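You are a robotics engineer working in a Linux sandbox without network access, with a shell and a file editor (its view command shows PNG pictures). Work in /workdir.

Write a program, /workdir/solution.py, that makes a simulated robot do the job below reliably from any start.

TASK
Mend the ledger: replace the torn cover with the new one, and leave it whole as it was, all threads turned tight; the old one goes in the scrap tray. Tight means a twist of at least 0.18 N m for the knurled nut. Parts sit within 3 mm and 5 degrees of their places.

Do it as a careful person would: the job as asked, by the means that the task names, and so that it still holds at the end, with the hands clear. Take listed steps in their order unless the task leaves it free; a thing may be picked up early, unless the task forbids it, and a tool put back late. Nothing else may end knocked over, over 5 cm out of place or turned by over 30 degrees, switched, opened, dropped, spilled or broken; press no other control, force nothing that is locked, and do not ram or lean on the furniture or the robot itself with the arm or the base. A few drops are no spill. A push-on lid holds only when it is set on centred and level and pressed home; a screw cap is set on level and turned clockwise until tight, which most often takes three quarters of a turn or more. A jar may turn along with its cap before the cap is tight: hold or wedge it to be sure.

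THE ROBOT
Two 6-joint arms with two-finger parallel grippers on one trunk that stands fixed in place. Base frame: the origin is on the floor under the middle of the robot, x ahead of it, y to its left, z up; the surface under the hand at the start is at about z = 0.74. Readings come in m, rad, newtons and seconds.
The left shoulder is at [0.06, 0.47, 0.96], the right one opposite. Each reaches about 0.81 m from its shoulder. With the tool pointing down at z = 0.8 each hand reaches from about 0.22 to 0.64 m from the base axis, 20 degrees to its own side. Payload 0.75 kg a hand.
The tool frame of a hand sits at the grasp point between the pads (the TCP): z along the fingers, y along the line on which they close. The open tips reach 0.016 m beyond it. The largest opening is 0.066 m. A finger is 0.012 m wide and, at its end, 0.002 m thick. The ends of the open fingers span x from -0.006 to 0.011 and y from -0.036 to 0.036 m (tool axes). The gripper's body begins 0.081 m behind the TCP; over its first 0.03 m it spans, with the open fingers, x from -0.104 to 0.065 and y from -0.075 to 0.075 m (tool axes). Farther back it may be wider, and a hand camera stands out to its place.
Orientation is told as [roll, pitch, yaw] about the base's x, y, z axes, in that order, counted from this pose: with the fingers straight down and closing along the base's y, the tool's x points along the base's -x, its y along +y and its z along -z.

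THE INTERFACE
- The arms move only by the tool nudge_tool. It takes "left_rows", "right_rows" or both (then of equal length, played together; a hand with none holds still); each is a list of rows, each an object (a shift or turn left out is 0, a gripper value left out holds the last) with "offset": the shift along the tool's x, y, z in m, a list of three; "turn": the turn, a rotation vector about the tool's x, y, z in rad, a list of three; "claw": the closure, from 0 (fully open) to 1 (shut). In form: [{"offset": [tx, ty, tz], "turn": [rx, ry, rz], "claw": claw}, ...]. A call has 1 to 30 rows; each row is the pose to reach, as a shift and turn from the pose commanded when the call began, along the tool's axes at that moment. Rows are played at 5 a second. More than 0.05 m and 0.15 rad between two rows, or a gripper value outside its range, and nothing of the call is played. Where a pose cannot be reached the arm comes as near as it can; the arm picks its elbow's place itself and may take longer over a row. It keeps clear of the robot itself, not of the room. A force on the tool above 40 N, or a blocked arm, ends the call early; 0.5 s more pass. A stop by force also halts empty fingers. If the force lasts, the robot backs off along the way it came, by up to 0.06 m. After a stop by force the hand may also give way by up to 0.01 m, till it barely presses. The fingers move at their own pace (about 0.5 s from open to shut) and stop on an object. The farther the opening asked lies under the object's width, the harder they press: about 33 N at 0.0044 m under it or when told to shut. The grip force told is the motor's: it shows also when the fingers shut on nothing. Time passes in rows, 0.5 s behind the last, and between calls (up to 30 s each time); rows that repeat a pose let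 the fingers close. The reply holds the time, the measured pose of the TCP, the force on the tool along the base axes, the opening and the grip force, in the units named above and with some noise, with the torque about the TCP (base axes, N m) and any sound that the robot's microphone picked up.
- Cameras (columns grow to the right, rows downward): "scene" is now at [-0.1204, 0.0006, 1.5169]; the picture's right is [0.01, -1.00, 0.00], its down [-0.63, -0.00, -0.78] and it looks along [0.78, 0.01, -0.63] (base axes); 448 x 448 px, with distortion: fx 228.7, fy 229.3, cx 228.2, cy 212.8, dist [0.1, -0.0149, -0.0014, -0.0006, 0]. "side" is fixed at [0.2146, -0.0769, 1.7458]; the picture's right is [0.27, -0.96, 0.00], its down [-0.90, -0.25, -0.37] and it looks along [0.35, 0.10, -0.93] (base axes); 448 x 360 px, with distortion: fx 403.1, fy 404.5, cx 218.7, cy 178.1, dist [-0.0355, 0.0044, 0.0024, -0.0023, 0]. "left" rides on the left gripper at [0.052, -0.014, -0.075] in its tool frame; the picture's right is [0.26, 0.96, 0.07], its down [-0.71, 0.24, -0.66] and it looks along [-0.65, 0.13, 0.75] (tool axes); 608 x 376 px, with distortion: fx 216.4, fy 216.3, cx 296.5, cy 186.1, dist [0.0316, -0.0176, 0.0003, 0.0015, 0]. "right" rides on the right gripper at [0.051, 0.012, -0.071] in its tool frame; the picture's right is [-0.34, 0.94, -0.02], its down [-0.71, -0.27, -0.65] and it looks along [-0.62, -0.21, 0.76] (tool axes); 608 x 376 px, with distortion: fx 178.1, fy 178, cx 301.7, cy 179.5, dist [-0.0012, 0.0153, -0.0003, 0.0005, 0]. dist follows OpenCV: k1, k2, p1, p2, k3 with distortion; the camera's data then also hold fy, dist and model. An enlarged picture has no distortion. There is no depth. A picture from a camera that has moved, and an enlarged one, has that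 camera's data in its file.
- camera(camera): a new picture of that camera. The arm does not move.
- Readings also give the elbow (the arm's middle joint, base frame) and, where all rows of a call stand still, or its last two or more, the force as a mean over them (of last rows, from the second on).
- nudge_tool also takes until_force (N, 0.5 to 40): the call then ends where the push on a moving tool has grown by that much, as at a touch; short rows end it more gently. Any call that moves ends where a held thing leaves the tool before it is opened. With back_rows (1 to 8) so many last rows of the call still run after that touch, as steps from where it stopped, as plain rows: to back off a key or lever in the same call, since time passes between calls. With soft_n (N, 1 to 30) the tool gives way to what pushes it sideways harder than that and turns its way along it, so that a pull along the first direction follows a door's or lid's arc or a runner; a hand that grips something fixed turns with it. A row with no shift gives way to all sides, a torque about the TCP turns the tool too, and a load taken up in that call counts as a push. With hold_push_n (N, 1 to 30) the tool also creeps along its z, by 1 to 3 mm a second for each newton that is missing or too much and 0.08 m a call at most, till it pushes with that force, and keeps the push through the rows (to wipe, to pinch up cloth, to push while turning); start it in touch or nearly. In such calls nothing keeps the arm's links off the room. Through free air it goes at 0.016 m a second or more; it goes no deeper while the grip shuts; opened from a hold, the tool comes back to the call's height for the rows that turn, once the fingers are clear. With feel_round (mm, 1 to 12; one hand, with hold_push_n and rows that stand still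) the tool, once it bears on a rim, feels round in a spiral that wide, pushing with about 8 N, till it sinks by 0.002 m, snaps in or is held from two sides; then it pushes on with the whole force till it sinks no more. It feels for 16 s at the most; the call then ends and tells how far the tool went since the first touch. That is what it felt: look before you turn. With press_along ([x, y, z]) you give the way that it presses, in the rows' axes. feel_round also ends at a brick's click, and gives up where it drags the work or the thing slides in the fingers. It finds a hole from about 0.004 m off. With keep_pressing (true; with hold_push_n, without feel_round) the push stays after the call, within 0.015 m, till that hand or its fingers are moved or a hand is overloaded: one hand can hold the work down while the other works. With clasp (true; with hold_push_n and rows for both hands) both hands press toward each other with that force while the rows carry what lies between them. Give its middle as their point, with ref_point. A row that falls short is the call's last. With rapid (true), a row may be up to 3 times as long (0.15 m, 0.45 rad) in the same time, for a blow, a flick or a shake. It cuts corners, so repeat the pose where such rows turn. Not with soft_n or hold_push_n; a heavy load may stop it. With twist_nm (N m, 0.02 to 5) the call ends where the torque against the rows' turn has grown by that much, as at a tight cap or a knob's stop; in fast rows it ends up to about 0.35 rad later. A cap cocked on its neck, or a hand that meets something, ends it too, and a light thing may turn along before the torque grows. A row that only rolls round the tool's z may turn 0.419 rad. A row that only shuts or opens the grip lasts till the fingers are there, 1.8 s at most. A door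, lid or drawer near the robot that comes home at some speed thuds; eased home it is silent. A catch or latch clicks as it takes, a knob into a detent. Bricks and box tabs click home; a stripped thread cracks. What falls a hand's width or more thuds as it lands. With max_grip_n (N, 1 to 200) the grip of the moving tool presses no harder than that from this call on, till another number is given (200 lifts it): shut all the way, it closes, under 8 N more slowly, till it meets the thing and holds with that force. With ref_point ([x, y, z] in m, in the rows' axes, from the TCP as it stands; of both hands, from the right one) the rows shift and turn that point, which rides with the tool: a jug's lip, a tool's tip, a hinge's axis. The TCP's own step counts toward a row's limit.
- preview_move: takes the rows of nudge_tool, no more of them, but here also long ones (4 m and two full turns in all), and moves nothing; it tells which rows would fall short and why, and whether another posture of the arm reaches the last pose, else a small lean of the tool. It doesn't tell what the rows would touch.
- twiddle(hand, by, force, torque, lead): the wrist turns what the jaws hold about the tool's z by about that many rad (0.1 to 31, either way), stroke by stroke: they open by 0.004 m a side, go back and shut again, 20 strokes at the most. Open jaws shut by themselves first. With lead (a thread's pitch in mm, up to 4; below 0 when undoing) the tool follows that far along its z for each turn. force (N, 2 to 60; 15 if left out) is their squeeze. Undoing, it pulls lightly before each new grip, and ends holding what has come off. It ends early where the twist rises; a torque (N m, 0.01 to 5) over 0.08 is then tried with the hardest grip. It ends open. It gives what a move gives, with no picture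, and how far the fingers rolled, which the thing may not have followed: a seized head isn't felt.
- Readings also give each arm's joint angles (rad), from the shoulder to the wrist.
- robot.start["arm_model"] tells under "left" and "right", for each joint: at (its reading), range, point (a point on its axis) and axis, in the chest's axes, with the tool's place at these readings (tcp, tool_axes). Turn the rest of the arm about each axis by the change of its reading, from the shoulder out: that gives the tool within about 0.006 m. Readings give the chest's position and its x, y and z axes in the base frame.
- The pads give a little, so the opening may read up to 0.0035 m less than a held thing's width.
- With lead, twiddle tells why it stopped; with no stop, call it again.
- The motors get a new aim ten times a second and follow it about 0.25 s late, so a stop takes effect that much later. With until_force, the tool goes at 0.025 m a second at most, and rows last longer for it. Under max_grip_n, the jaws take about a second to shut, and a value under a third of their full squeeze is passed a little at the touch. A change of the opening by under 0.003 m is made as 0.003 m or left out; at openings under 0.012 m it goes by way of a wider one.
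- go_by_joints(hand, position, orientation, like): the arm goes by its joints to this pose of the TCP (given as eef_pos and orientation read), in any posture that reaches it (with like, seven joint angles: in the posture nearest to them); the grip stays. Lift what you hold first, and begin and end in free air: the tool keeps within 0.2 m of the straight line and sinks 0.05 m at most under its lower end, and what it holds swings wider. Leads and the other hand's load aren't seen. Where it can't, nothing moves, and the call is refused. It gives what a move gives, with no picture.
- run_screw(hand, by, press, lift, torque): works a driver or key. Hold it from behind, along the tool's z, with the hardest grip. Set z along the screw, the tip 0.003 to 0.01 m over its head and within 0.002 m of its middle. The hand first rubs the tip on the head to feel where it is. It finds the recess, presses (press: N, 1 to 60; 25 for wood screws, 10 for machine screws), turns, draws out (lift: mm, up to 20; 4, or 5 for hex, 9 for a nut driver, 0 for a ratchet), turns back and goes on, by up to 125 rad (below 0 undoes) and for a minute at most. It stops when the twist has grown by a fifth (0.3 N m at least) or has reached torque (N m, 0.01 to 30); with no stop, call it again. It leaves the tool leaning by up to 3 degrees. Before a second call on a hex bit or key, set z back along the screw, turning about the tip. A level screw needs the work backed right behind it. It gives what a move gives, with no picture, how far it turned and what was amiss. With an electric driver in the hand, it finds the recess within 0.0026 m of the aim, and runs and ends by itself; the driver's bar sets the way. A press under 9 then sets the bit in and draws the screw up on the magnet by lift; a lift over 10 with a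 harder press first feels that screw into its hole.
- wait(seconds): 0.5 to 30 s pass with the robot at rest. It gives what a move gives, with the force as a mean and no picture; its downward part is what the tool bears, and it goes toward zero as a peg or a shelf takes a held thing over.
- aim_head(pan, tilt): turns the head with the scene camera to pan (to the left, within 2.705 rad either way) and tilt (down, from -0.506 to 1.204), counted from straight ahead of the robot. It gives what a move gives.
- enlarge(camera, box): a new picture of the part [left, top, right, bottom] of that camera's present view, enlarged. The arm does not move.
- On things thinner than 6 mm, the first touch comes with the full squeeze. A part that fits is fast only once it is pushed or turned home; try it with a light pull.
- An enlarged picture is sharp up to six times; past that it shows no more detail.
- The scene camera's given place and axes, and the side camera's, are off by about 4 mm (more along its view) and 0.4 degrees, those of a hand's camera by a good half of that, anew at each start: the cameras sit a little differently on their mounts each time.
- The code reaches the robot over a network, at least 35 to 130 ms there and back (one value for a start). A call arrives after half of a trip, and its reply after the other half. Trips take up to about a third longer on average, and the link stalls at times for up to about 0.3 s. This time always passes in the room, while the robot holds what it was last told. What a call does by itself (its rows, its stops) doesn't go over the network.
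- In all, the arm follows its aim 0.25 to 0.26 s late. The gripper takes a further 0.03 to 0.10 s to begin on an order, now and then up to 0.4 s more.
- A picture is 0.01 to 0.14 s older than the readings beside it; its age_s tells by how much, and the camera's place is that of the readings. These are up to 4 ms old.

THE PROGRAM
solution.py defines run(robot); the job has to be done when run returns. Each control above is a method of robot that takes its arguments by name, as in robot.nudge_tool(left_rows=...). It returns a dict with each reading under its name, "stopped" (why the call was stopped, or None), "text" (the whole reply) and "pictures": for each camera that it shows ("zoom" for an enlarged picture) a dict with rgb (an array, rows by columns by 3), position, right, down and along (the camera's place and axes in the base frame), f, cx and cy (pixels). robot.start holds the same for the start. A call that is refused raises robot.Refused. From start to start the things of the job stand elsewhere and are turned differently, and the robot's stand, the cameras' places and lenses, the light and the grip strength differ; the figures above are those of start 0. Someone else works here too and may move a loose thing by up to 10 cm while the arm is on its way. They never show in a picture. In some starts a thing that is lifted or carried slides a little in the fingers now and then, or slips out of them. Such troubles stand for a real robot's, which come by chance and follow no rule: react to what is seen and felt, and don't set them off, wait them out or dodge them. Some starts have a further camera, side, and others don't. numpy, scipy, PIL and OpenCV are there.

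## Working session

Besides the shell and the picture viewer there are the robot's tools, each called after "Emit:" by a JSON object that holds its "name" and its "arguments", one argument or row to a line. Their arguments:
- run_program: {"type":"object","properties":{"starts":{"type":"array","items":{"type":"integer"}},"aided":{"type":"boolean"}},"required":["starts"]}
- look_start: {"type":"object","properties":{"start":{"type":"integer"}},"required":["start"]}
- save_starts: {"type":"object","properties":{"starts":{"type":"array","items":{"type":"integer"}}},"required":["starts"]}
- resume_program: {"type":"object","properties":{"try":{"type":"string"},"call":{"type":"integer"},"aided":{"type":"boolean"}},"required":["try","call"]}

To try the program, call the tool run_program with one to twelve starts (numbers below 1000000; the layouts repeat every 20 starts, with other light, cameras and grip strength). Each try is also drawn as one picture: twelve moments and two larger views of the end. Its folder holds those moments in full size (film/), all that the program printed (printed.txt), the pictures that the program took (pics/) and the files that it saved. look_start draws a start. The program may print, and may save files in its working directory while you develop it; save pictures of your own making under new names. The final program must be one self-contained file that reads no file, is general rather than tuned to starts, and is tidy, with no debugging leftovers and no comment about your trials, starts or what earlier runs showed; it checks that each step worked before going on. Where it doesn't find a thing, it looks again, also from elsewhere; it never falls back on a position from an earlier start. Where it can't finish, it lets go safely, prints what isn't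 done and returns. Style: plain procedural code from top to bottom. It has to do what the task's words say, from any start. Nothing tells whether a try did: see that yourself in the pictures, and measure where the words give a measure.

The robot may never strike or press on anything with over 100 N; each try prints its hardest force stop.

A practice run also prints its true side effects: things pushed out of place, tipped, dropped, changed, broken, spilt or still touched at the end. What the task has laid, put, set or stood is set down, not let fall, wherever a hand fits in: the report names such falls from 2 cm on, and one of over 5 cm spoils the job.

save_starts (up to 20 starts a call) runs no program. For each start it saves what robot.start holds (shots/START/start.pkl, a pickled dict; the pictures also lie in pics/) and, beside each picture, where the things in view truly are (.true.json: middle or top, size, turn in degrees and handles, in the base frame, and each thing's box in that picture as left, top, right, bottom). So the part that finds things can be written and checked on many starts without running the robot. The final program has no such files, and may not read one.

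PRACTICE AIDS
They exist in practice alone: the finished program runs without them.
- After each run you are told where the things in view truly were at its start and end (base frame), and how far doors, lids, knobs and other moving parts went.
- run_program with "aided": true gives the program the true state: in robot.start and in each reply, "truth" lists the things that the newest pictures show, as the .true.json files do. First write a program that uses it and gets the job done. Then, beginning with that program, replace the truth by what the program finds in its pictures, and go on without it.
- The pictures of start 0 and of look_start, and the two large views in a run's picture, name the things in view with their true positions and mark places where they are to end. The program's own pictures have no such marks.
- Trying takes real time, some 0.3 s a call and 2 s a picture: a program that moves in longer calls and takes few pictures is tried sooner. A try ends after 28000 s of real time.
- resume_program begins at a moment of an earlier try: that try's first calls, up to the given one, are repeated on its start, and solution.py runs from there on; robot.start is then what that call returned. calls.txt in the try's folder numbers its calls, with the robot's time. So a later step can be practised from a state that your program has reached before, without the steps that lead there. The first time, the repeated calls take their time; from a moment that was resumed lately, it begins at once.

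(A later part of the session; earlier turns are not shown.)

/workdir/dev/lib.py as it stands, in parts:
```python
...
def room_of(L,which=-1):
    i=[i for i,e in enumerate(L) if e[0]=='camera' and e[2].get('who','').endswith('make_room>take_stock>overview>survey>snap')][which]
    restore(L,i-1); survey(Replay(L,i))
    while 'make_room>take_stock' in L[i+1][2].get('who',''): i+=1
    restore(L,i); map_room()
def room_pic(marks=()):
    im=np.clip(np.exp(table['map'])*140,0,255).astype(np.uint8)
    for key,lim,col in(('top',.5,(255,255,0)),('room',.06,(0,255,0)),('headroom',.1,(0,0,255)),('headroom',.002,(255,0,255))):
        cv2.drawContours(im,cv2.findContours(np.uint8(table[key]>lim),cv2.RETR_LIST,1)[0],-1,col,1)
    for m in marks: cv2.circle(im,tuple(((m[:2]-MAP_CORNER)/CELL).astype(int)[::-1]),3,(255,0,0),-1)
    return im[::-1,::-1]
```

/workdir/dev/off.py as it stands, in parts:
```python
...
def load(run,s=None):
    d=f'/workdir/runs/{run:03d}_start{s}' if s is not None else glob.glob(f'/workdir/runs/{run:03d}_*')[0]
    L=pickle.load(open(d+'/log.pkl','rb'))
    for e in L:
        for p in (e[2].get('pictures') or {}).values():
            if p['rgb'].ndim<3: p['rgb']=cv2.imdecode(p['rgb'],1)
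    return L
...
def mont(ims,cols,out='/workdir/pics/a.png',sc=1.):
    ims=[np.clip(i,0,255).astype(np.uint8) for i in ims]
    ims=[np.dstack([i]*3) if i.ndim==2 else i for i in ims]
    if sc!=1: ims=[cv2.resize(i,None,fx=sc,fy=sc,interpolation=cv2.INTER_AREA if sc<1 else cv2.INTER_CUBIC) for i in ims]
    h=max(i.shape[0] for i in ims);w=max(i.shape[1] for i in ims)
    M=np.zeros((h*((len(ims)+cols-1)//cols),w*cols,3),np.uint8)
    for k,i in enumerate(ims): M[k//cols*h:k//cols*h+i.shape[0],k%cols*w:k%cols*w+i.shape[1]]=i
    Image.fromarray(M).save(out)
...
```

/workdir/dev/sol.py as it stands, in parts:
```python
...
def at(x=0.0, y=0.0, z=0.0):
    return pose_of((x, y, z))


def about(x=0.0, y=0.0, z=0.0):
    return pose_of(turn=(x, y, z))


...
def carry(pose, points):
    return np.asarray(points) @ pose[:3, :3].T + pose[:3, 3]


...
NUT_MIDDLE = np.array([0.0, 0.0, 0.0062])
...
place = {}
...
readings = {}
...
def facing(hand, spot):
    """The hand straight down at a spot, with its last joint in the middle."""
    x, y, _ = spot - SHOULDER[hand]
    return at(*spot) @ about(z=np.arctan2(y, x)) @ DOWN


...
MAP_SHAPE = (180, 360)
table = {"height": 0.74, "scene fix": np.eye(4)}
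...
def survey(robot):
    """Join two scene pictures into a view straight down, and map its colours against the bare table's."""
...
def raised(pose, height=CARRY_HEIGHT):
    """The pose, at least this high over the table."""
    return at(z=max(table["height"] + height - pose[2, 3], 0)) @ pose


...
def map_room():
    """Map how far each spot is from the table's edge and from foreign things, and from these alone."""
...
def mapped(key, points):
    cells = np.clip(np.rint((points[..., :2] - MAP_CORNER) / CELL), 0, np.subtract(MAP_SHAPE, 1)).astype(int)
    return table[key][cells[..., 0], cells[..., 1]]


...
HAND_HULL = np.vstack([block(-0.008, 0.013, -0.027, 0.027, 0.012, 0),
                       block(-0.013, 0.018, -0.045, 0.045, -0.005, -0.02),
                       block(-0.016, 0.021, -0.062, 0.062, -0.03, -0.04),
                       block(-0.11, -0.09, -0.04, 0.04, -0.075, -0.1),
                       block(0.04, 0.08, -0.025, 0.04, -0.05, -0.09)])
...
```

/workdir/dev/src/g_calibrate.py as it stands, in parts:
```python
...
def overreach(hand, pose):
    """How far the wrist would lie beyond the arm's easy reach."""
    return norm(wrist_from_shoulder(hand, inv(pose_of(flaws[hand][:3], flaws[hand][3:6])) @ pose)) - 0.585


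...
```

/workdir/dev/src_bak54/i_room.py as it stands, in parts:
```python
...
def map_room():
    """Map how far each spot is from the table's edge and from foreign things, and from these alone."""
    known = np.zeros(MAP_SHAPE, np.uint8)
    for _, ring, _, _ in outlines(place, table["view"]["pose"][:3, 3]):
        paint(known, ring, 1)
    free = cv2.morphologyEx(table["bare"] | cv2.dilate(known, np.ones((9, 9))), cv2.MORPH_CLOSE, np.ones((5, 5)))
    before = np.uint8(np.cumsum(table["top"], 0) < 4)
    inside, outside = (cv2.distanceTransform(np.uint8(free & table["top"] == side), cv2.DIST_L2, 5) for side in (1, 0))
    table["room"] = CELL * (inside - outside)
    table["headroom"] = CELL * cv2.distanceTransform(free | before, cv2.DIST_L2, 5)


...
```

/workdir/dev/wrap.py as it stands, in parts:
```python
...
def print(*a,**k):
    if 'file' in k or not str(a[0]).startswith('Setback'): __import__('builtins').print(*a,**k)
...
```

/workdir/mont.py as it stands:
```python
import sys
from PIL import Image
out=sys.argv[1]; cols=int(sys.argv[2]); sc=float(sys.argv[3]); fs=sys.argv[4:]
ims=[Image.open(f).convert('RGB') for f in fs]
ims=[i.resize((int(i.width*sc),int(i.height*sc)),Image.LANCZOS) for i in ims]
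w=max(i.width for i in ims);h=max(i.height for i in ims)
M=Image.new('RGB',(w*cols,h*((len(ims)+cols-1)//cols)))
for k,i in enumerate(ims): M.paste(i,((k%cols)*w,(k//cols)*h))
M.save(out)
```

Emit:
{"name": "look_start", "arguments": {
  "start": 324
}}

```text
t: 0.0
left_eef_pos: [0.322, 0.1462, 1.004]
left_orientation: [0.016, 0.016, -0.004]
left_ft_force: [-0.5, -1.1, 1.0]
left_moment: [0.0, -0.05, -0.02]
left_gripper_width: 0.066
left_grasp_force: 0.0
left_joint angles: [0.89, 0.218, 0.0, 1.473, 0.002, 1.471, 0.887]
left_elbow: [0.137, 0.374, 1.2401]
right_eef_pos: [0.3256, -0.1348, 1.0371]
right_orientation: [-0.016, 0.014, 0.005]
right_ft_force: [-0.6, 0.2, -0.3]
right_moment: [0.03, 0.0, -0.02]
right_gripper_width: 0.066
right_grasp_force: 0.1
right_joint angles: [0.901, 0.25, 0.0, 1.318, 0.002, 1.597, 0.894]
right_elbow: [0.142, -0.367, 1.2359]
chest position: [-0.0001, -0.0001, 0.96]
chest axes: [[1.0, 0.0, 0.0], [0.0, 1.0, 0.0], [0.0, 0.0, 1.0]]
head pan, tilt: [0.218, 1.084]
pictures: runs/059_start324/pics/000_scene.png, runs/059_start324/pics/000_right.png, runs/059_start324/pics/000_left.png, runs/059_start324/pics/000_side.png
```

```bash
cd /workdir; python mont.py pics/a.png 2 1.5 runs/059_start324/pics/000_scene.png runs/058_start324/film/08_1042s.png runs/058_start324/film/11_1177s.png runs/058_start324/pics/910_zoom.png; python - <<'E'
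import json,glob,collections
names=collections.defaultdict(list)
for s in range(20):
    seen={}
    for f in glob.glob(f'/workdir/shots/{s}/pics/*.true.json'):
        T=json.load(open(f))
        T=T if isinstance(T,list) else T.get('things',T)
        for t in T: seen[(t['name'],tuple(t.get('centre',t.get('top'))))]=t
    print(s,[ (t['name'],[round(x,2) for x in t.get('centre',t.get('top'))],[round(x,2) for x in t['size']]) for t in seen.values() if t['name'] not in('knurled nut','torn cover','new cover','back board','scrap tray') and 'page' not in t['name'] and 'post' not in t['name']])
E
```

```text
0 []
1 []
2 [('grooved shelf', [0.45, -0.68, 0.77], [0.2, 0.2, 0.04]), ('partition', [0.63, -0.65, 0.83], [0.12, 0.01, 0.16]), ('partition', [0.67, -0.65, 0.83], [0.12, 0.01, 0.16])]
3 []
4 []
5 []
6 []
7 [('guide card', [0.41, 0.47, 0.79], [0.0, 0.14, 0.1])]
8 []
9 []
10 [('partition', [0.62, -0.55, 0.82], [0.12, 0.01, 0.16]), ('partition', [0.67, -0.55, 0.82], [0.12, 0.01, 0.16]), ('grooved shelf', [0.46, -0.64, 0.76], [0.22, 0.22, 0.04]), ('partition', [0.63, -0.69, 0.82], [0.12, 0.01, 0.16]), ('partition stand', [0.65, -0.62, 0.75], [0.27, 0.08, 0.03])]
11 [('guide card', [0.41, 0.59, 0.8], [0.0, 0.13, 0.09])]
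12 []
13 [('leaflet', [0.73, 0.05, 0.87], [0.41, 0.19, 0.26])]
14 []
15 [('partition', [0.53, -0.66, 0.81], [0.12, 0.01, 0.15]), ('partition', [0.58, -0.66, 0.81], [0.12, 0.01, 0.15])]
16 [('guide card', [0.35, 0.51, 0.8], [0.0, 0.14, 0.1])]
17 []
18 [('partition', [0.47, -0.74, 0.81], [0.12, 0.01, 0.15])]
19 []
```

View /workdir/pics/a.png

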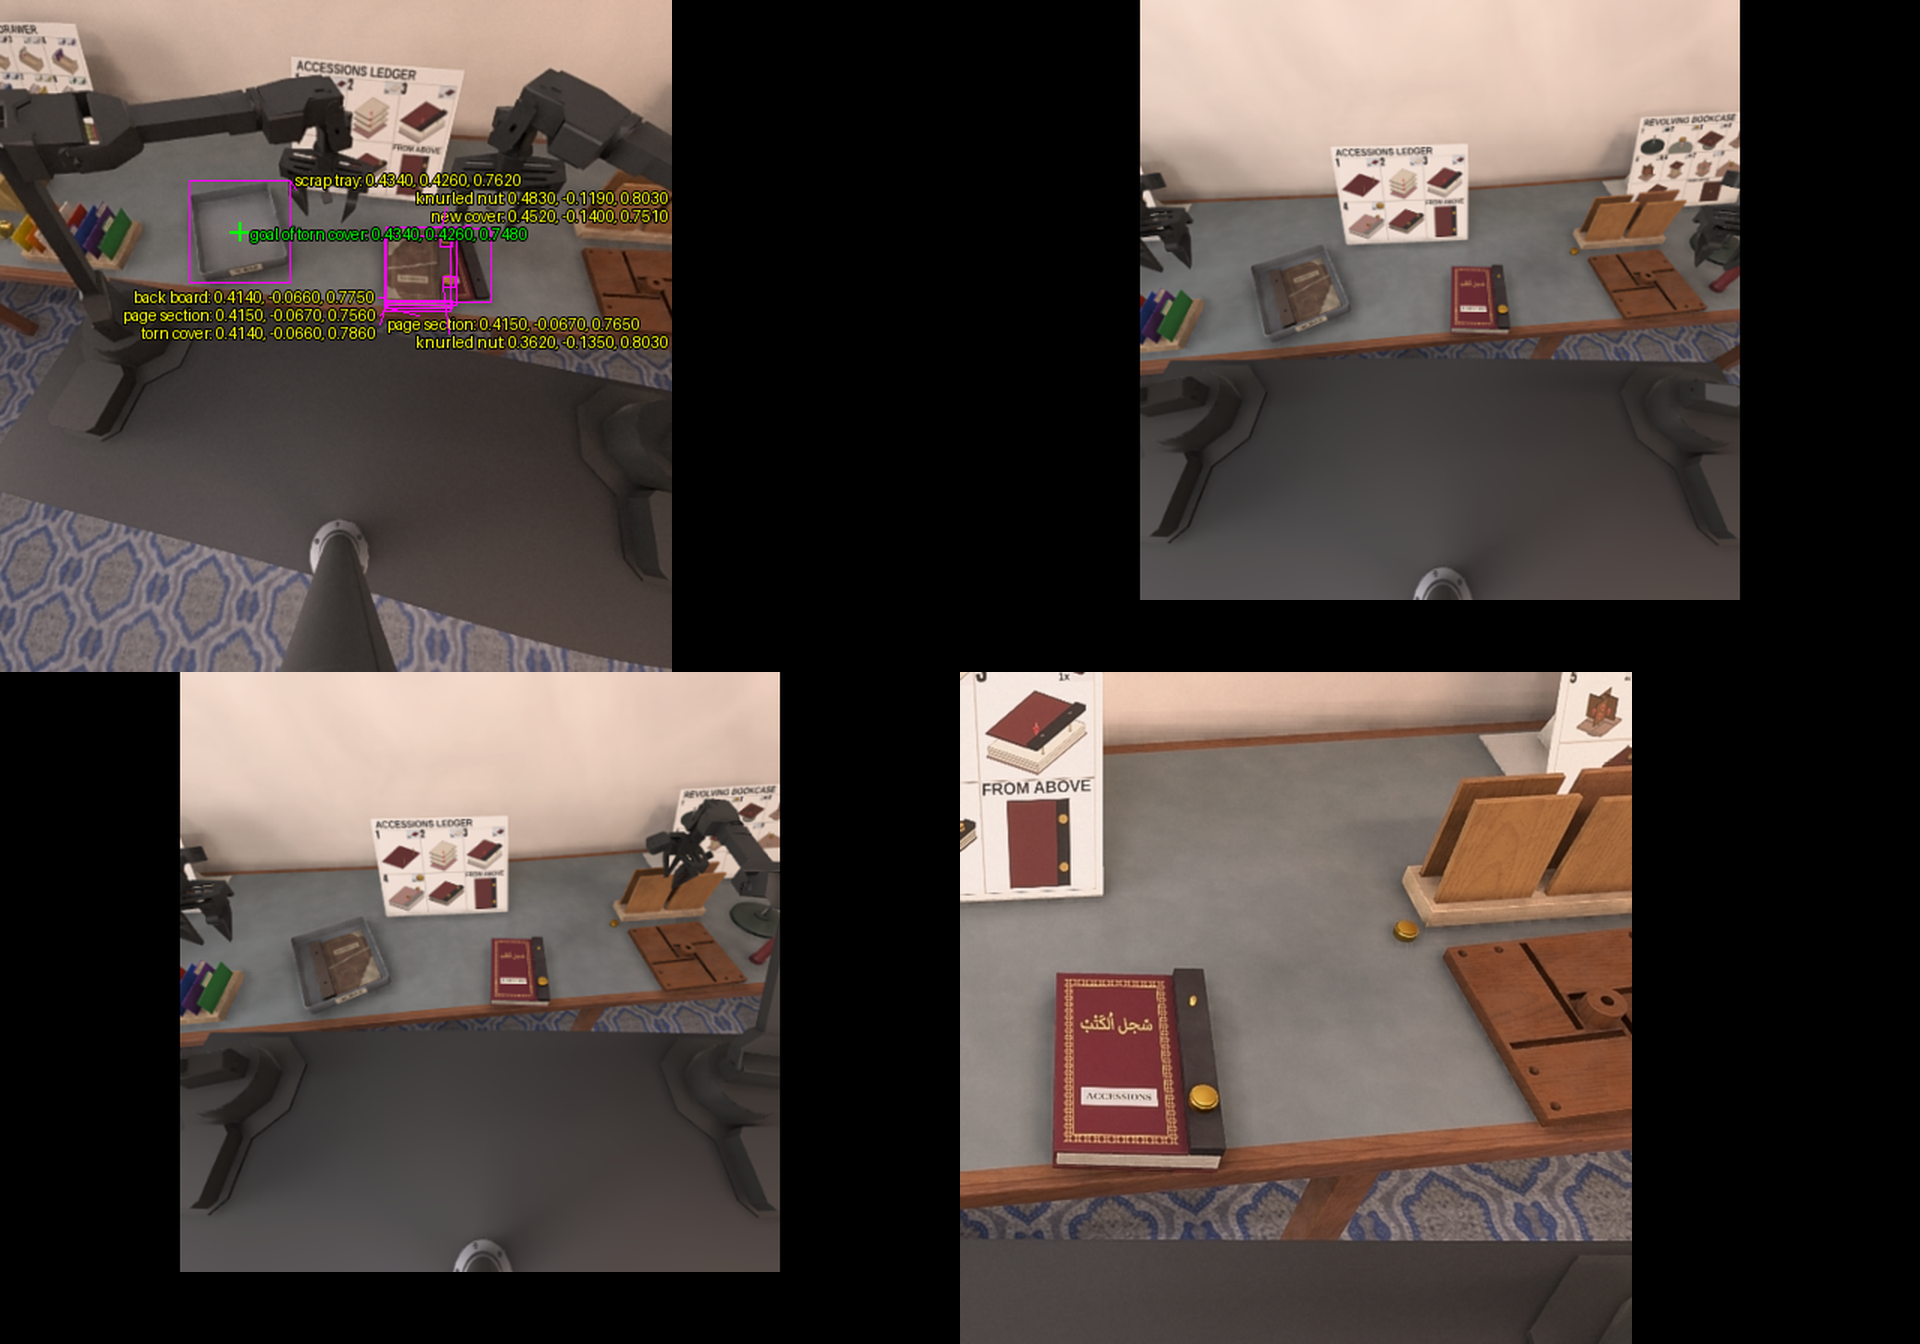

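```bash
cd /workdir/dev; cat off.py | head -40; cat ../runs/058_start324/pics/909_scene.json; echo; cat src/k_covers.py
```

```text
import sys,glob,os; sys.path.insert(0,'/workdir/dev')
from base import *
from PIL import Image
def load(run,s=None):
    d=f'/workdir/runs/{run:03d}_start{s}' if s is not None else glob.glob(f'/workdir/runs/{run:03d}_*')[0]
    L=pickle.load(open(d+'/log.pkl','rb'))
    for e in L:
        for p in (e[2].get('pictures') or {}).values():
            if p['rgb'].ndim<3: p['rgb']=cv2.imdecode(p['rgb'],1)
    return L
def pics(L): return [(i,k,p) for i,e in enumerate(L) if i for k,p in (e[2].get('pictures') or {}).items()]
def mont(ims,cols,out='/workdir/pics/a.png',sc=1.):
    ims=[np.clip(i,0,255).astype(np.uint8) for i in ims]
    ims=[np.dstack([i]*3) if i.ndim==2 else i for i in ims]
    if sc!=1: ims=[cv2.resize(i,None,fx=sc,fy=sc,interpolation=cv2.INTER_AREA if sc<1 else cv2.INTER_CUBIC) for i in ims]
    h=max(i.shape[0] for i in ims);w=max(i.shape[1] for i in ims)
    M=np.zeros((h*((len(ims)+cols-1)//cols),w*cols,3),np.uint8)
    for k,i in enumerate(ims): M[k//cols*h:k//cols*h+i.shape[0],k%cols*w:k%cols*w+i.shape[1]]=i
    Image.fromarray(M).save(out)
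def ortho(c,z,x0=0.2,x1=0.85,y0=-0.7,y1=0.7,res=0.002):
    X,Y=np.meshgrid(np.arange(x1,x0,-res),np.arange(y1,y0,-res),indexing='ij')
    uv=project(c,np.stack([X.ravel(),Y.ravel(),np.full(X.size,z)],1)).astype(np.float32).reshape(*X.shape,2)
    return cv2.remap(c['rgb'],uv[...,0],uv[...,1],cv2.INTER_CUBIC)
from scipy.optimize import least_squares
def rect(c,o,R,s,z,res=0.0003,x0=-0.12,x1=0.12,y0=-0.024,y1=0.15):
    X,Y=np.meshgrid(np.arange(x1,x0,-res),np.arange(y1,y0,-res),indexing='ij')
    Q=np.stack([X.ravel(),Y.ravel(),np.full(X.size,z)],1)*s@R.T+o
    uv=project(c,Q).astype(np.float32)
    d=Q-c['position']; uv[d@c['along']<0.45*np.linalg.norm(d,axis=1)]=-9
    uv=uv.reshape(*X.shape,2)
    return cv2.remap(c['rgb'],uv[...,0],uv[...,1],cv2.INTER_LINEAR)
def patchfit(c,T,o,R,s,res=0.0005,z=0.004,wins=(40,10,4,3)):
    g=lambda a: cv2.GaussianBlur(a[...,1].astype(np.float32),(0,0),1.0)
    Tg=g(T); m=np.zeros(Tg.shape,np.uint8); m[20:-20,18:262]=1
    pts=cv2.goodFeaturesToTrack(Tg,300,0.01,8,mask=m,blockSize=9)[:,0].astype(int)
    f=lambda u,v: np.stack([0.12-v*res,0.15-u*res,z+0*u],-1)*s
    for w in wins:
        I=np.pad(g(rect(c,o,R,s,z,res)),60); A=[];B=[]
        h=14
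        for u,v in pts:
{"position": [-0.1307, -0.0001, 1.4991], "right": [-0.0012, -1.0, 0.0], "down": [-0.7832, 0.0009, -0.6217], "along": [0.6217, -0.0007, -0.7832], "f": 227.4, "cx": 226.3, "cy": 210.6, "fy": 227.0, "dist": [0.1, -0.0468, -0.0014, 0.0002, 0], "model": "radial", "age_s": 0.021}


# ---------------------------------------------------------------- the covers

PITCHES = (0.0, 0.15, 0.3, 0.5)
END_GRASP = (0.06, 0.5)
LOOSE = {"doubt": 0.007, "rise": 0.007, "lean": 0.03, "widest": 3}
NUT_REACH = 0.555


def spine_grasp(hand, cover, back, pitch):
    """A hand's pose across a cover's spine, shifted and leaning back toward the end nearer to its shoulder."""
    turn = np.pi * (cover[:2, 0] @ (cover[:2, 3] - SHOULDER[hand][:2]) < 0)
    height = 0.005 + 0.016 * np.cos(pitch) + 0.009 * np.sin(pitch)
    return cover @ about(z=turn) @ at(-back, 0, height) @ about(y=-pitch) @ DOWN


def least_pitch(hand, name, *poses):
    """The least lean at which a hand reaches the middle of a cover's spine in all these poses."""
    for pitch in PITCHES:
        if all(overreach(hand, raised(spine_grasp(hand, pose, 0, pitch))) < 0 for pose in poses):
            return pitch
    raise Trouble(f"the {LABELS[name]} is out of reach")


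def easy_grasp(name):
    """The right hand's plainest grasp on a loose cover that is in reach and has room beside the ledger, or None."""
    grasps = [(back, pitch) for back in (0.0, 0.025, -0.025) for pitch in PITCHES]
    for grasp in sorted(grasps, key=lambda grasp: abs(grasp[0]) + 0.2 * grasp[1]):
        pose = spine_grasp("right", place[name], *grasp)
        if gap_to("ledger", place["ledger"], pose[:3, 3]) > FINGER_ROOM and overreach("right", raised(pose)) < 0:
            return grasp
    return None


def take_cover(robot, hand, name, back, pitch, **doubts):
    set_opening(robot, hand, SPINE_OPENING)
    move_over(robot, hand, spine_grasp(hand, place[name], back, pitch) @ at(z=-0.07))
    look(robot, hand, book if name in book else [name], **doubts)
    pose = spine_grasp(hand, place[name], back, pitch)
    seen = place[name]
    glide(robot, hand, pose @ at(z=-0.03), pose @ at(z=-0.002), pace=0.008)
    settle(robot, hand, pose, 0.0015)
    grip(robot, hand, name)
    held[hand] = (name, inv(hand_pose(hand)) @ seen)


def see_cover_held(robot, hand):
    """See how a cover lies in the fingers."""
    name, view = held[hand][0], steady_view(robot, hand)
    ways = freedom(hand_pose(hand) @ at(z=0.01), (0.003, 0.001, 0.002), (0.02, 0.04, 0.02))
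    places, share = best_fit(view, [name], ways, 3)
    if share < 0.48:
        raise Trouble(f"the {LABELS[name]} has shifted in the fingers")
    accept(places)
    note_grip(hand, name)


def tipped(pose, angle):
    """The pose of a cover or of the ledger with its spine raised about the free edge."""
    width = 0.144 * size["ledger"][1]
    return pose @ at(y=width) @ about(x=-angle) @ at(y=-width)


def shift_ledger(robot, goal):
    """Drag the ledger to a pose by its cover's spine, which is eased off the table if both nuts hold it."""
    cover, ease = book[1], 0.06 * (book[2:] == ["nut0", "nut1"])
    take_cover(robot, "right", cover, 0, least_pitch("right", "ledger", place[cover], goal @ on_ledger(cover)))
    first, last, down = (holding_at("right", pose @ on_ledger(cover)) for pose in
                         (tipped(on_table(place["ledger"]), ease), tipped(goal, ease), tipped(goal, ease / 6)))
    del held["right"]
    glide(robot, "right", first, pace=0.003, push=100 * ease * UP)
    glide(robot, "right", last, pace=0.004, push=100 * ease * UP + 2 * unit(last[:3, 3] - first[:3, 3]))
    glide(robot, "right", down, pace=0.003)
    let_go(robot, "right", SPINE_OPENING)


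def draw_near(robot, nut):
    """Drag the ledger back if a nut's post has got beyond the right hand's reach; tells whether it had."""
    if reach_of("right", (place["ledger"] @ on_ledger(nut))[:3, 3]) < NUT_REACH + 0.012:
        return False
    others = [(name, pose, 0.005) for name, pose in place.items() if name not in book]
    shift_ledger(robot, free_pose("right", "ledger", others, NUT_REACH - 0.013))
    return True


def slide_new_cover(robot, grasp, kept_free):
    """Tip the new cover, so that what lies on it slides off, and draw it along the table to a free place."""
    goal = free_pose("right", "new", neighbours("new") + [("ledger", pose, 0.025) for pose in kept_free], 0.54)
    take_cover(robot, "right", "new", *grasp)
    start = on_table(place["new"])
    path = [tipped(start, 0.2), tipped(between(start, goal, 0.3), 0.34), tipped(goal, 0.34), tipped(goal, 0.07)]
    glide(robot, "right", *(holding_at("right", at(z=-0.003) @ pose) for pose in path), pace=0.008)
    touch_down(robot, "right", holding_at("right", goal))
    let_go(robot, "right", SPINE_OPENING)


def make_room(robot):
    """Get the new cover clear of the ledger, and both within the right hand's reach."""
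    take_stock(robot)
    map_room()
    tray = ("tray", place["tray"], 0.005)
    far = max(reach_of("right", place[nut][:3, 3]) for nut in book[2:]) > NUT_REACH
    goal = free_pose("right", "ledger", [tray], NUT_REACH - 0.013) if far else place["ledger"]
    body = footprint("new", place["new"])
    gaps = [gap_to("ledger", pose, body).min() for pose in (place["ledger"], goal)]
    grasp = easy_grasp("new")
    if grasp is None:
        fingers = ("tip0", place["new"], FINGER_ROOM + 0.002)
        shift_ledger(robot, free_pose("right", "ledger", [tray, fingers], 0.65))
    elif min(gaps) < 0.003 or grasp != (0, 0):
        beyond = [place["ledger"] @ at(x, 0.16) for x in (-0.2, 0, 0.2) if gaps[0] < 0]
        slide_new_cover(robot, grasp, [goal] + beyond)
    elif far:
        shift_ledger(robot, goal)
    else:
        return True
    return False


def lift_cover(robot, hand):
    """Lift the cover in a hand straight up and level it; if it catches on something, lay it back."""
    name, low = held[hand][0], hand_pose(hand)
    lying = place[name]
    glide(robot, hand, at(z=0.04) @ low, pace=0.005)
    see_cover_held(robot, hand)
    if tilt_of(inv(lying) @ place[name]) > 0.12:
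        glide(robot, hand, at(z=0.003) @ low, pace=0.005)
        let_go(robot, hand, SPINE_OPENING)
        raise Trouble(f"the {LABELS[name]} catches on something")
    glide(robot, hand, holding_at(hand, at(z=0.085) @ on_table(place[name])), pace=0.008)
    see_cover_held(robot, hand)


def fetch_torn_cover(robot):
    """Take the loose torn cover: by its middle if it may hang on a post, else near an end."""
    posts = np.array([place[post][:3, 3] for post in book[1:]])
    if gap_to("torn", place["torn"], posts).min() < 0.015:
        hand, grasp = "right", (0, least_pitch("right", "torn", place["torn"]))
    elif overreach("right", raised(spine_grasp("right", place["torn"], *END_GRASP))) < 0:
        hand, grasp = "right", END_GRASP
    else:
        hand, grasp = "left", (0.04, least_pitch("left", "torn", place["torn"]))
    take_cover(robot, hand, "torn", *grasp, **LOOSE)
    lift_cover(robot, hand)


def change_grasp(robot):
    """Lay the torn cover on the pages, clear of the posts, and take it near an end, which leaves the other free."""
    pose = holding_at("right", place["ledger"] @ on_ledger("torn") @ at(y=0.052))
    glide(robot, "right", at(z=0.05) @ pose, at(z=0.02) @ pose, pace=0.01)
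    touch_down(robot, "right", pose)
    let_go(robot, "right", SPINE_OPENING)
    take_cover(robot, "right", "torn", *END_GRASP, rise=0.001, lean=0.01)
    lift_cover(robot, "right")


def hand_over(robot):
    """Pass the torn cover from the right hand to the left."""
    if abs(inv(held["right"][1])[0, 3]) < 0.045:
        change_grasp(robot)
    way = np.sign(-held["right"][1][0, 0])
    meeting = at(0.48, 0, table["height"] + 0.09) @ about(z=way * np.pi / 2)
    move_over(robot, "right", holding_at("right", meeting))
    see_cover_held(robot, "right")
    take_cover(robot, "left", "torn", 0.075, 0.5, rise=0.004, lean=0.02)
    let_go(robot, "right", SPINE_OPENING)
    glide(robot, "right", hand_pose("right") @ at(z=-0.07))
    park(robot, "right")


def lay_in_tray(robot):
    """Lay the torn cover from the left hand on the tray's floor, with room for a finger beside the spine."""
    in_doubt.add("torn")
    see_cover_held(robot, "left")
    tray = place["tray"]
    turn = about(z=np.pi * (held["left"][1][0, 0] * tray[:3, 0] @ (tray[:3, 3] - SHOULDER["left"]) > 0))
    spare = 0.218 * size["tray"][1] - 0.16 * size["torn"][1]
    inside = turn @ at(0, np.clip(0.036 - spare / 2, 0, spare / 2 - 0.007) - 0.064 * size["torn"][1], 0.004)
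    move_over(robot, "left", holding_at("left", tray @ inside @ at(0.03, 0.11, 0.08)))
    if not sees(robot, "left", ["tray"]):
        survey(robot)
        find_tray(robot)
    see_cover_held(robot, "left")
    pose = holding_at("left", place["tray"] @ inside)
    glide(robot, "left", at(z=0.075) @ pose, at(z=0.045) @ pose, pace=0.012)
    touch_down(robot, "left", pose)
    let_go(robot, "left", opening("left") + 0.007)
    in_doubt.discard("torn")


def scrap_torn_cover(robot):
    """Lift the torn cover off the posts by its middle, where it can't cock on them, and lay it in the tray."""
    if "torn" in book:
        take_stock(robot)
        take_cover(robot, "right", "torn", 0, least_pitch("right", "torn", place["torn"]))
        book[:] = ["ledger", "post0", "post1"]
        place.update(post0=place.pop("tip0"), post1=place.pop("tip1"))
        lift_cover(robot, "right")
    else:
        overview(robot)
        find_tray(robot)
    if not held:
        laid = find_cover(robot, "torn") and "torn" not in in_doubt
        if laid and gap_to("tray", place["tray"], footprint("torn", place["torn"])).max() < 0.04:
            return True
        in_doubt.discard("torn")
        fetch_torn_cover(robot)
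    if "right" in held:
        hand_over(robot)
    lay_in_tray(robot)
    return False


def see_post(robot, post):
    move_over(robot, "right", within_reach("right", facing("right", place[post][:3, 3] + 0.06 * UP)))
    see_brass(robot, post, 0.005)
    return place[post][:3, 3]


def lower_new_cover(robot):
    """Lower the new cover over the two posts."""
    set_opening(robot, "right", FULL_OPENING)
    first, last = (see_post(robot, post) for post in ("post0", "post1"))
    bed = at(*(first + last) / 2 - SPINE_TOP * size["new"][0] * UP) @ about(z=np.arctan2(*(last - first)[1::-1]))
    place.update(ledger=bed @ inv(on_ledger("new")), post0=at(*first))
    take_cover(robot, "right", "new", 0, least_pitch("right", "new", place["new"], bed))
    for _ in range(4):
        move_over(robot, "right", holding_at("right", bed @ at(-0.04, 0.038, 0.045)))
        before = place["post0"][:3, 3]
        see_cover_held(robot, "right")
        see_brass(robot, "post0")
        bed = at(*place["post0"][:3, 3] - before) @ bed
        seat = holding_at("right", bed)
        glide(robot, "right", at(z=0.04) @ seat, at(z=0.033) @ seat, pace=0.008)
        settle(robot, "right", at(z=0.031) @ seat)
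        circle_down(robot, seat, 0.027, 0.0225, 0.003, 0.012)
        creep(robot, "right", at(z=-0.008) @ hand_pose("right"))
        if miss_of("right", seat)[2] > -0.018:
            break
    else:
        raise Trouble("the new cover doesn't go over the posts")
    touch_down(robot, "right", at(*-miss_of("right", seat)[:2]) @ seat)
    if miss_of("right", seat)[2] < -0.003:
        see_cover_held(robot, "right")
        if place["new"][2, 3] - bed[2, 3] > 0.003:
            raise Trouble("the new cover sticks on the posts")
    let_go(robot, "right", SPINE_OPENING)


def fit_new_cover(robot):
    """Put the new cover on the ledger; if it lies on something, lay it on the table first."""
    overview(robot)
    if not find_cover(robot, "new"):
        take_cover(robot, "right", "new", 0, least_pitch("right", "new", place["new"]), **LOOSE)
        lift_cover(robot, "right")
        lay_aside(robot, "right")
        return False
    find_ledger(robot)
    lower_new_cover(robot)
    book[:] = ["ledger", "new", "tip0", "tip1"]
    del place["post0"], place["post1"]
    place.update({name: on_table(place["new"]) @ on_ledger(name) for name in book})
    return True
```

```bash
cd /workdir/dev; cat > t30.py <<'E'
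from lib import *
import json
D='/workdir/runs/058_start324/pics/'
class R:
    i=909
    def get(s,kind):
        p=json.load(open(f'{D}{s.i}_{kind}.json')); p['rgb']=np.array(Image.open(f'{D}{s.i}_{kind}.png').convert('RGB')); s.i+=1
        return {'pictures':{kind:p}}
    def camera(s,camera): return s.get('scene')
    def enlarge(s,**k): return s.get('zoom')
table['height']=0.743
readings['right_joint angles']=[0,0,0,1,0,1,0]
survey(R())
place['nut1']=at(0.603,-0.437,0.743)
map_room()
if __name__=='__main__':
    middle=carry(place['nut1'],NUT_MIDDLE)
    marks=[]
    for roll in np.linspace(-1.6,1.6,9):
        pose=raised(facing("right", middle)) @ about(z=roll) @ at(x=0.09)
        h=mapped("headroom", carry(pose, HAND_HULL))
        print(round(roll,1),pose[:3,3],h.min(),h[:24].min(),h[32:].min(),h.clip(max=.05).mean(),overreach('right',pose)); marks.append(pose[:3,3])
    mont([room_pic(marks)],1,sc=3)
E
python t30.py
```

```text
-1.6 [ 0.6111 -0.5266  0.848 ] 0.0 0.0 0.0351504 0.021872561 -0.024111834243819574
-1.2 [ 0.5755 -0.5227  0.848 ] 0.0 0.0 0.032 0.02097628 -0.059401183045413974
-0.8 [ 0.5443 -0.5052  0.848 ] 0.0 0.0 0.0 0.017415041 -0.09152805946724818
-0.4 [ 0.5224 -0.477   0.848 ] 0.0 0.0 0.004 0.02057876 -0.11431357539767151
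0.0 [ 0.5132 -0.4425  0.848 ] 0.0 0.0 0.008 0.0264 -0.122597603035834
0.4 [ 0.5181 -0.407   0.848 ] 0.0 0.0 0.0607876 0.03755752 -0.11431357539767145
0.8 [ 0.5365 -0.3764  0.848 ] 0.0 0.0407876 0.09200001 0.04411814 -0.09152805946724812
1.2 [ 0.5654 -0.3552  0.848 ] 0.0 0.076000005 0.069513194 0.04363628 -0.059401183045413974
1.6 [ 0.6002 -0.347   0.848 ] 0.0056000003 0.096 0.074300796 0.04323752 -0.024111834243819574
```

View /workdir/pics/a.png

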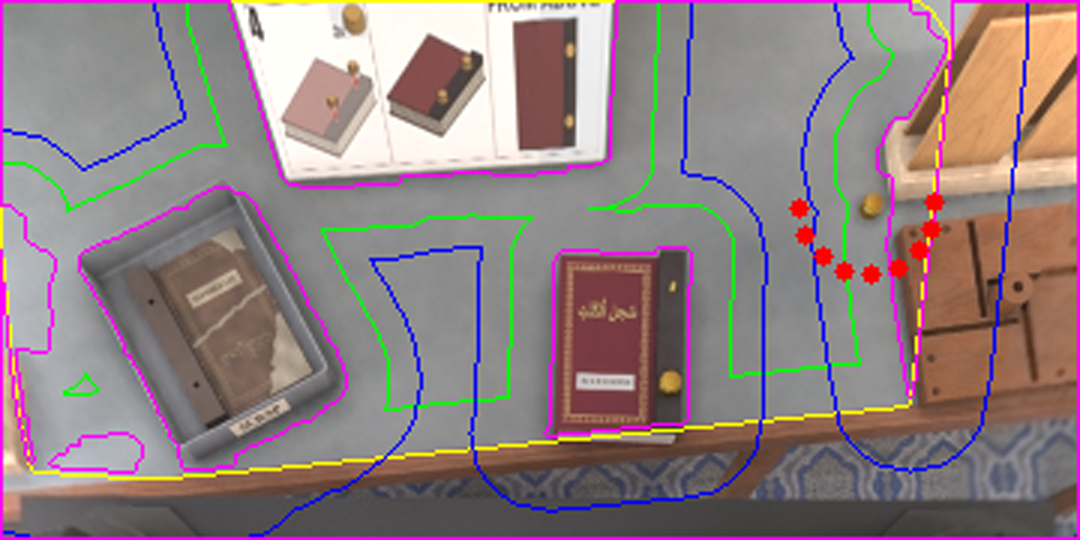

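```bash
cd /workdir/dev; cp -r src src_bak58
python - <<'E'
import re
def sub(f,a,b):
    s=open(f).read(); assert s.count(a)==1,(f,a); open(f,'w').write(s.replace(a,b))
sub('src/i_room.py','''    before = np.uint8(np.cumsum(table["top"], 0) < 4)
''','''    rows, columns = np.indices(MAP_SHAPE)
    inner = np.flatnonzero(table["top"].any(0))[40:-40]
    front = np.polyval(np.polyfit(inner, table["top"].argmax(0)[inner], 1), columns)
    before = np.uint8((np.cumsum(table["top"], 0) < 4) & (rows < front + 10))
''')
E
cat > t31.py <<'E'
from lib import *
import os,re
ims=[];got={}
for d in sorted(glob.glob('/workdir/runs/0[45]*_start*'),reverse=True):
    r,s=map(int,re.findall(r'(\d+)_start(\d+)',d)[0])
    if s%20 in got or not os.path.exists(d+'/log.pkl') or r in(47,48,55): continue
    try:
        L=load(r,s); room_of(L)
    except Exception as e: print(d,repr(e)); continue
    got[s%20]=room_pic(); pickle.dump({k:table[k] for k in('room','headroom','top','bare','map','height')}|{'place':dict(place)},open(f'/tmp/room{s%20}.pkl','wb'))
print(sorted(got))
mont([got[k] for k in sorted(got)],4,sc=1.3)
E
python t31.py
```

```text
[0, 1, 2, 3, 4, 5, 6, 7, 8, 9, 10, 11, 12, 13, 14, 15, 16, 17, 18, 19]
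```

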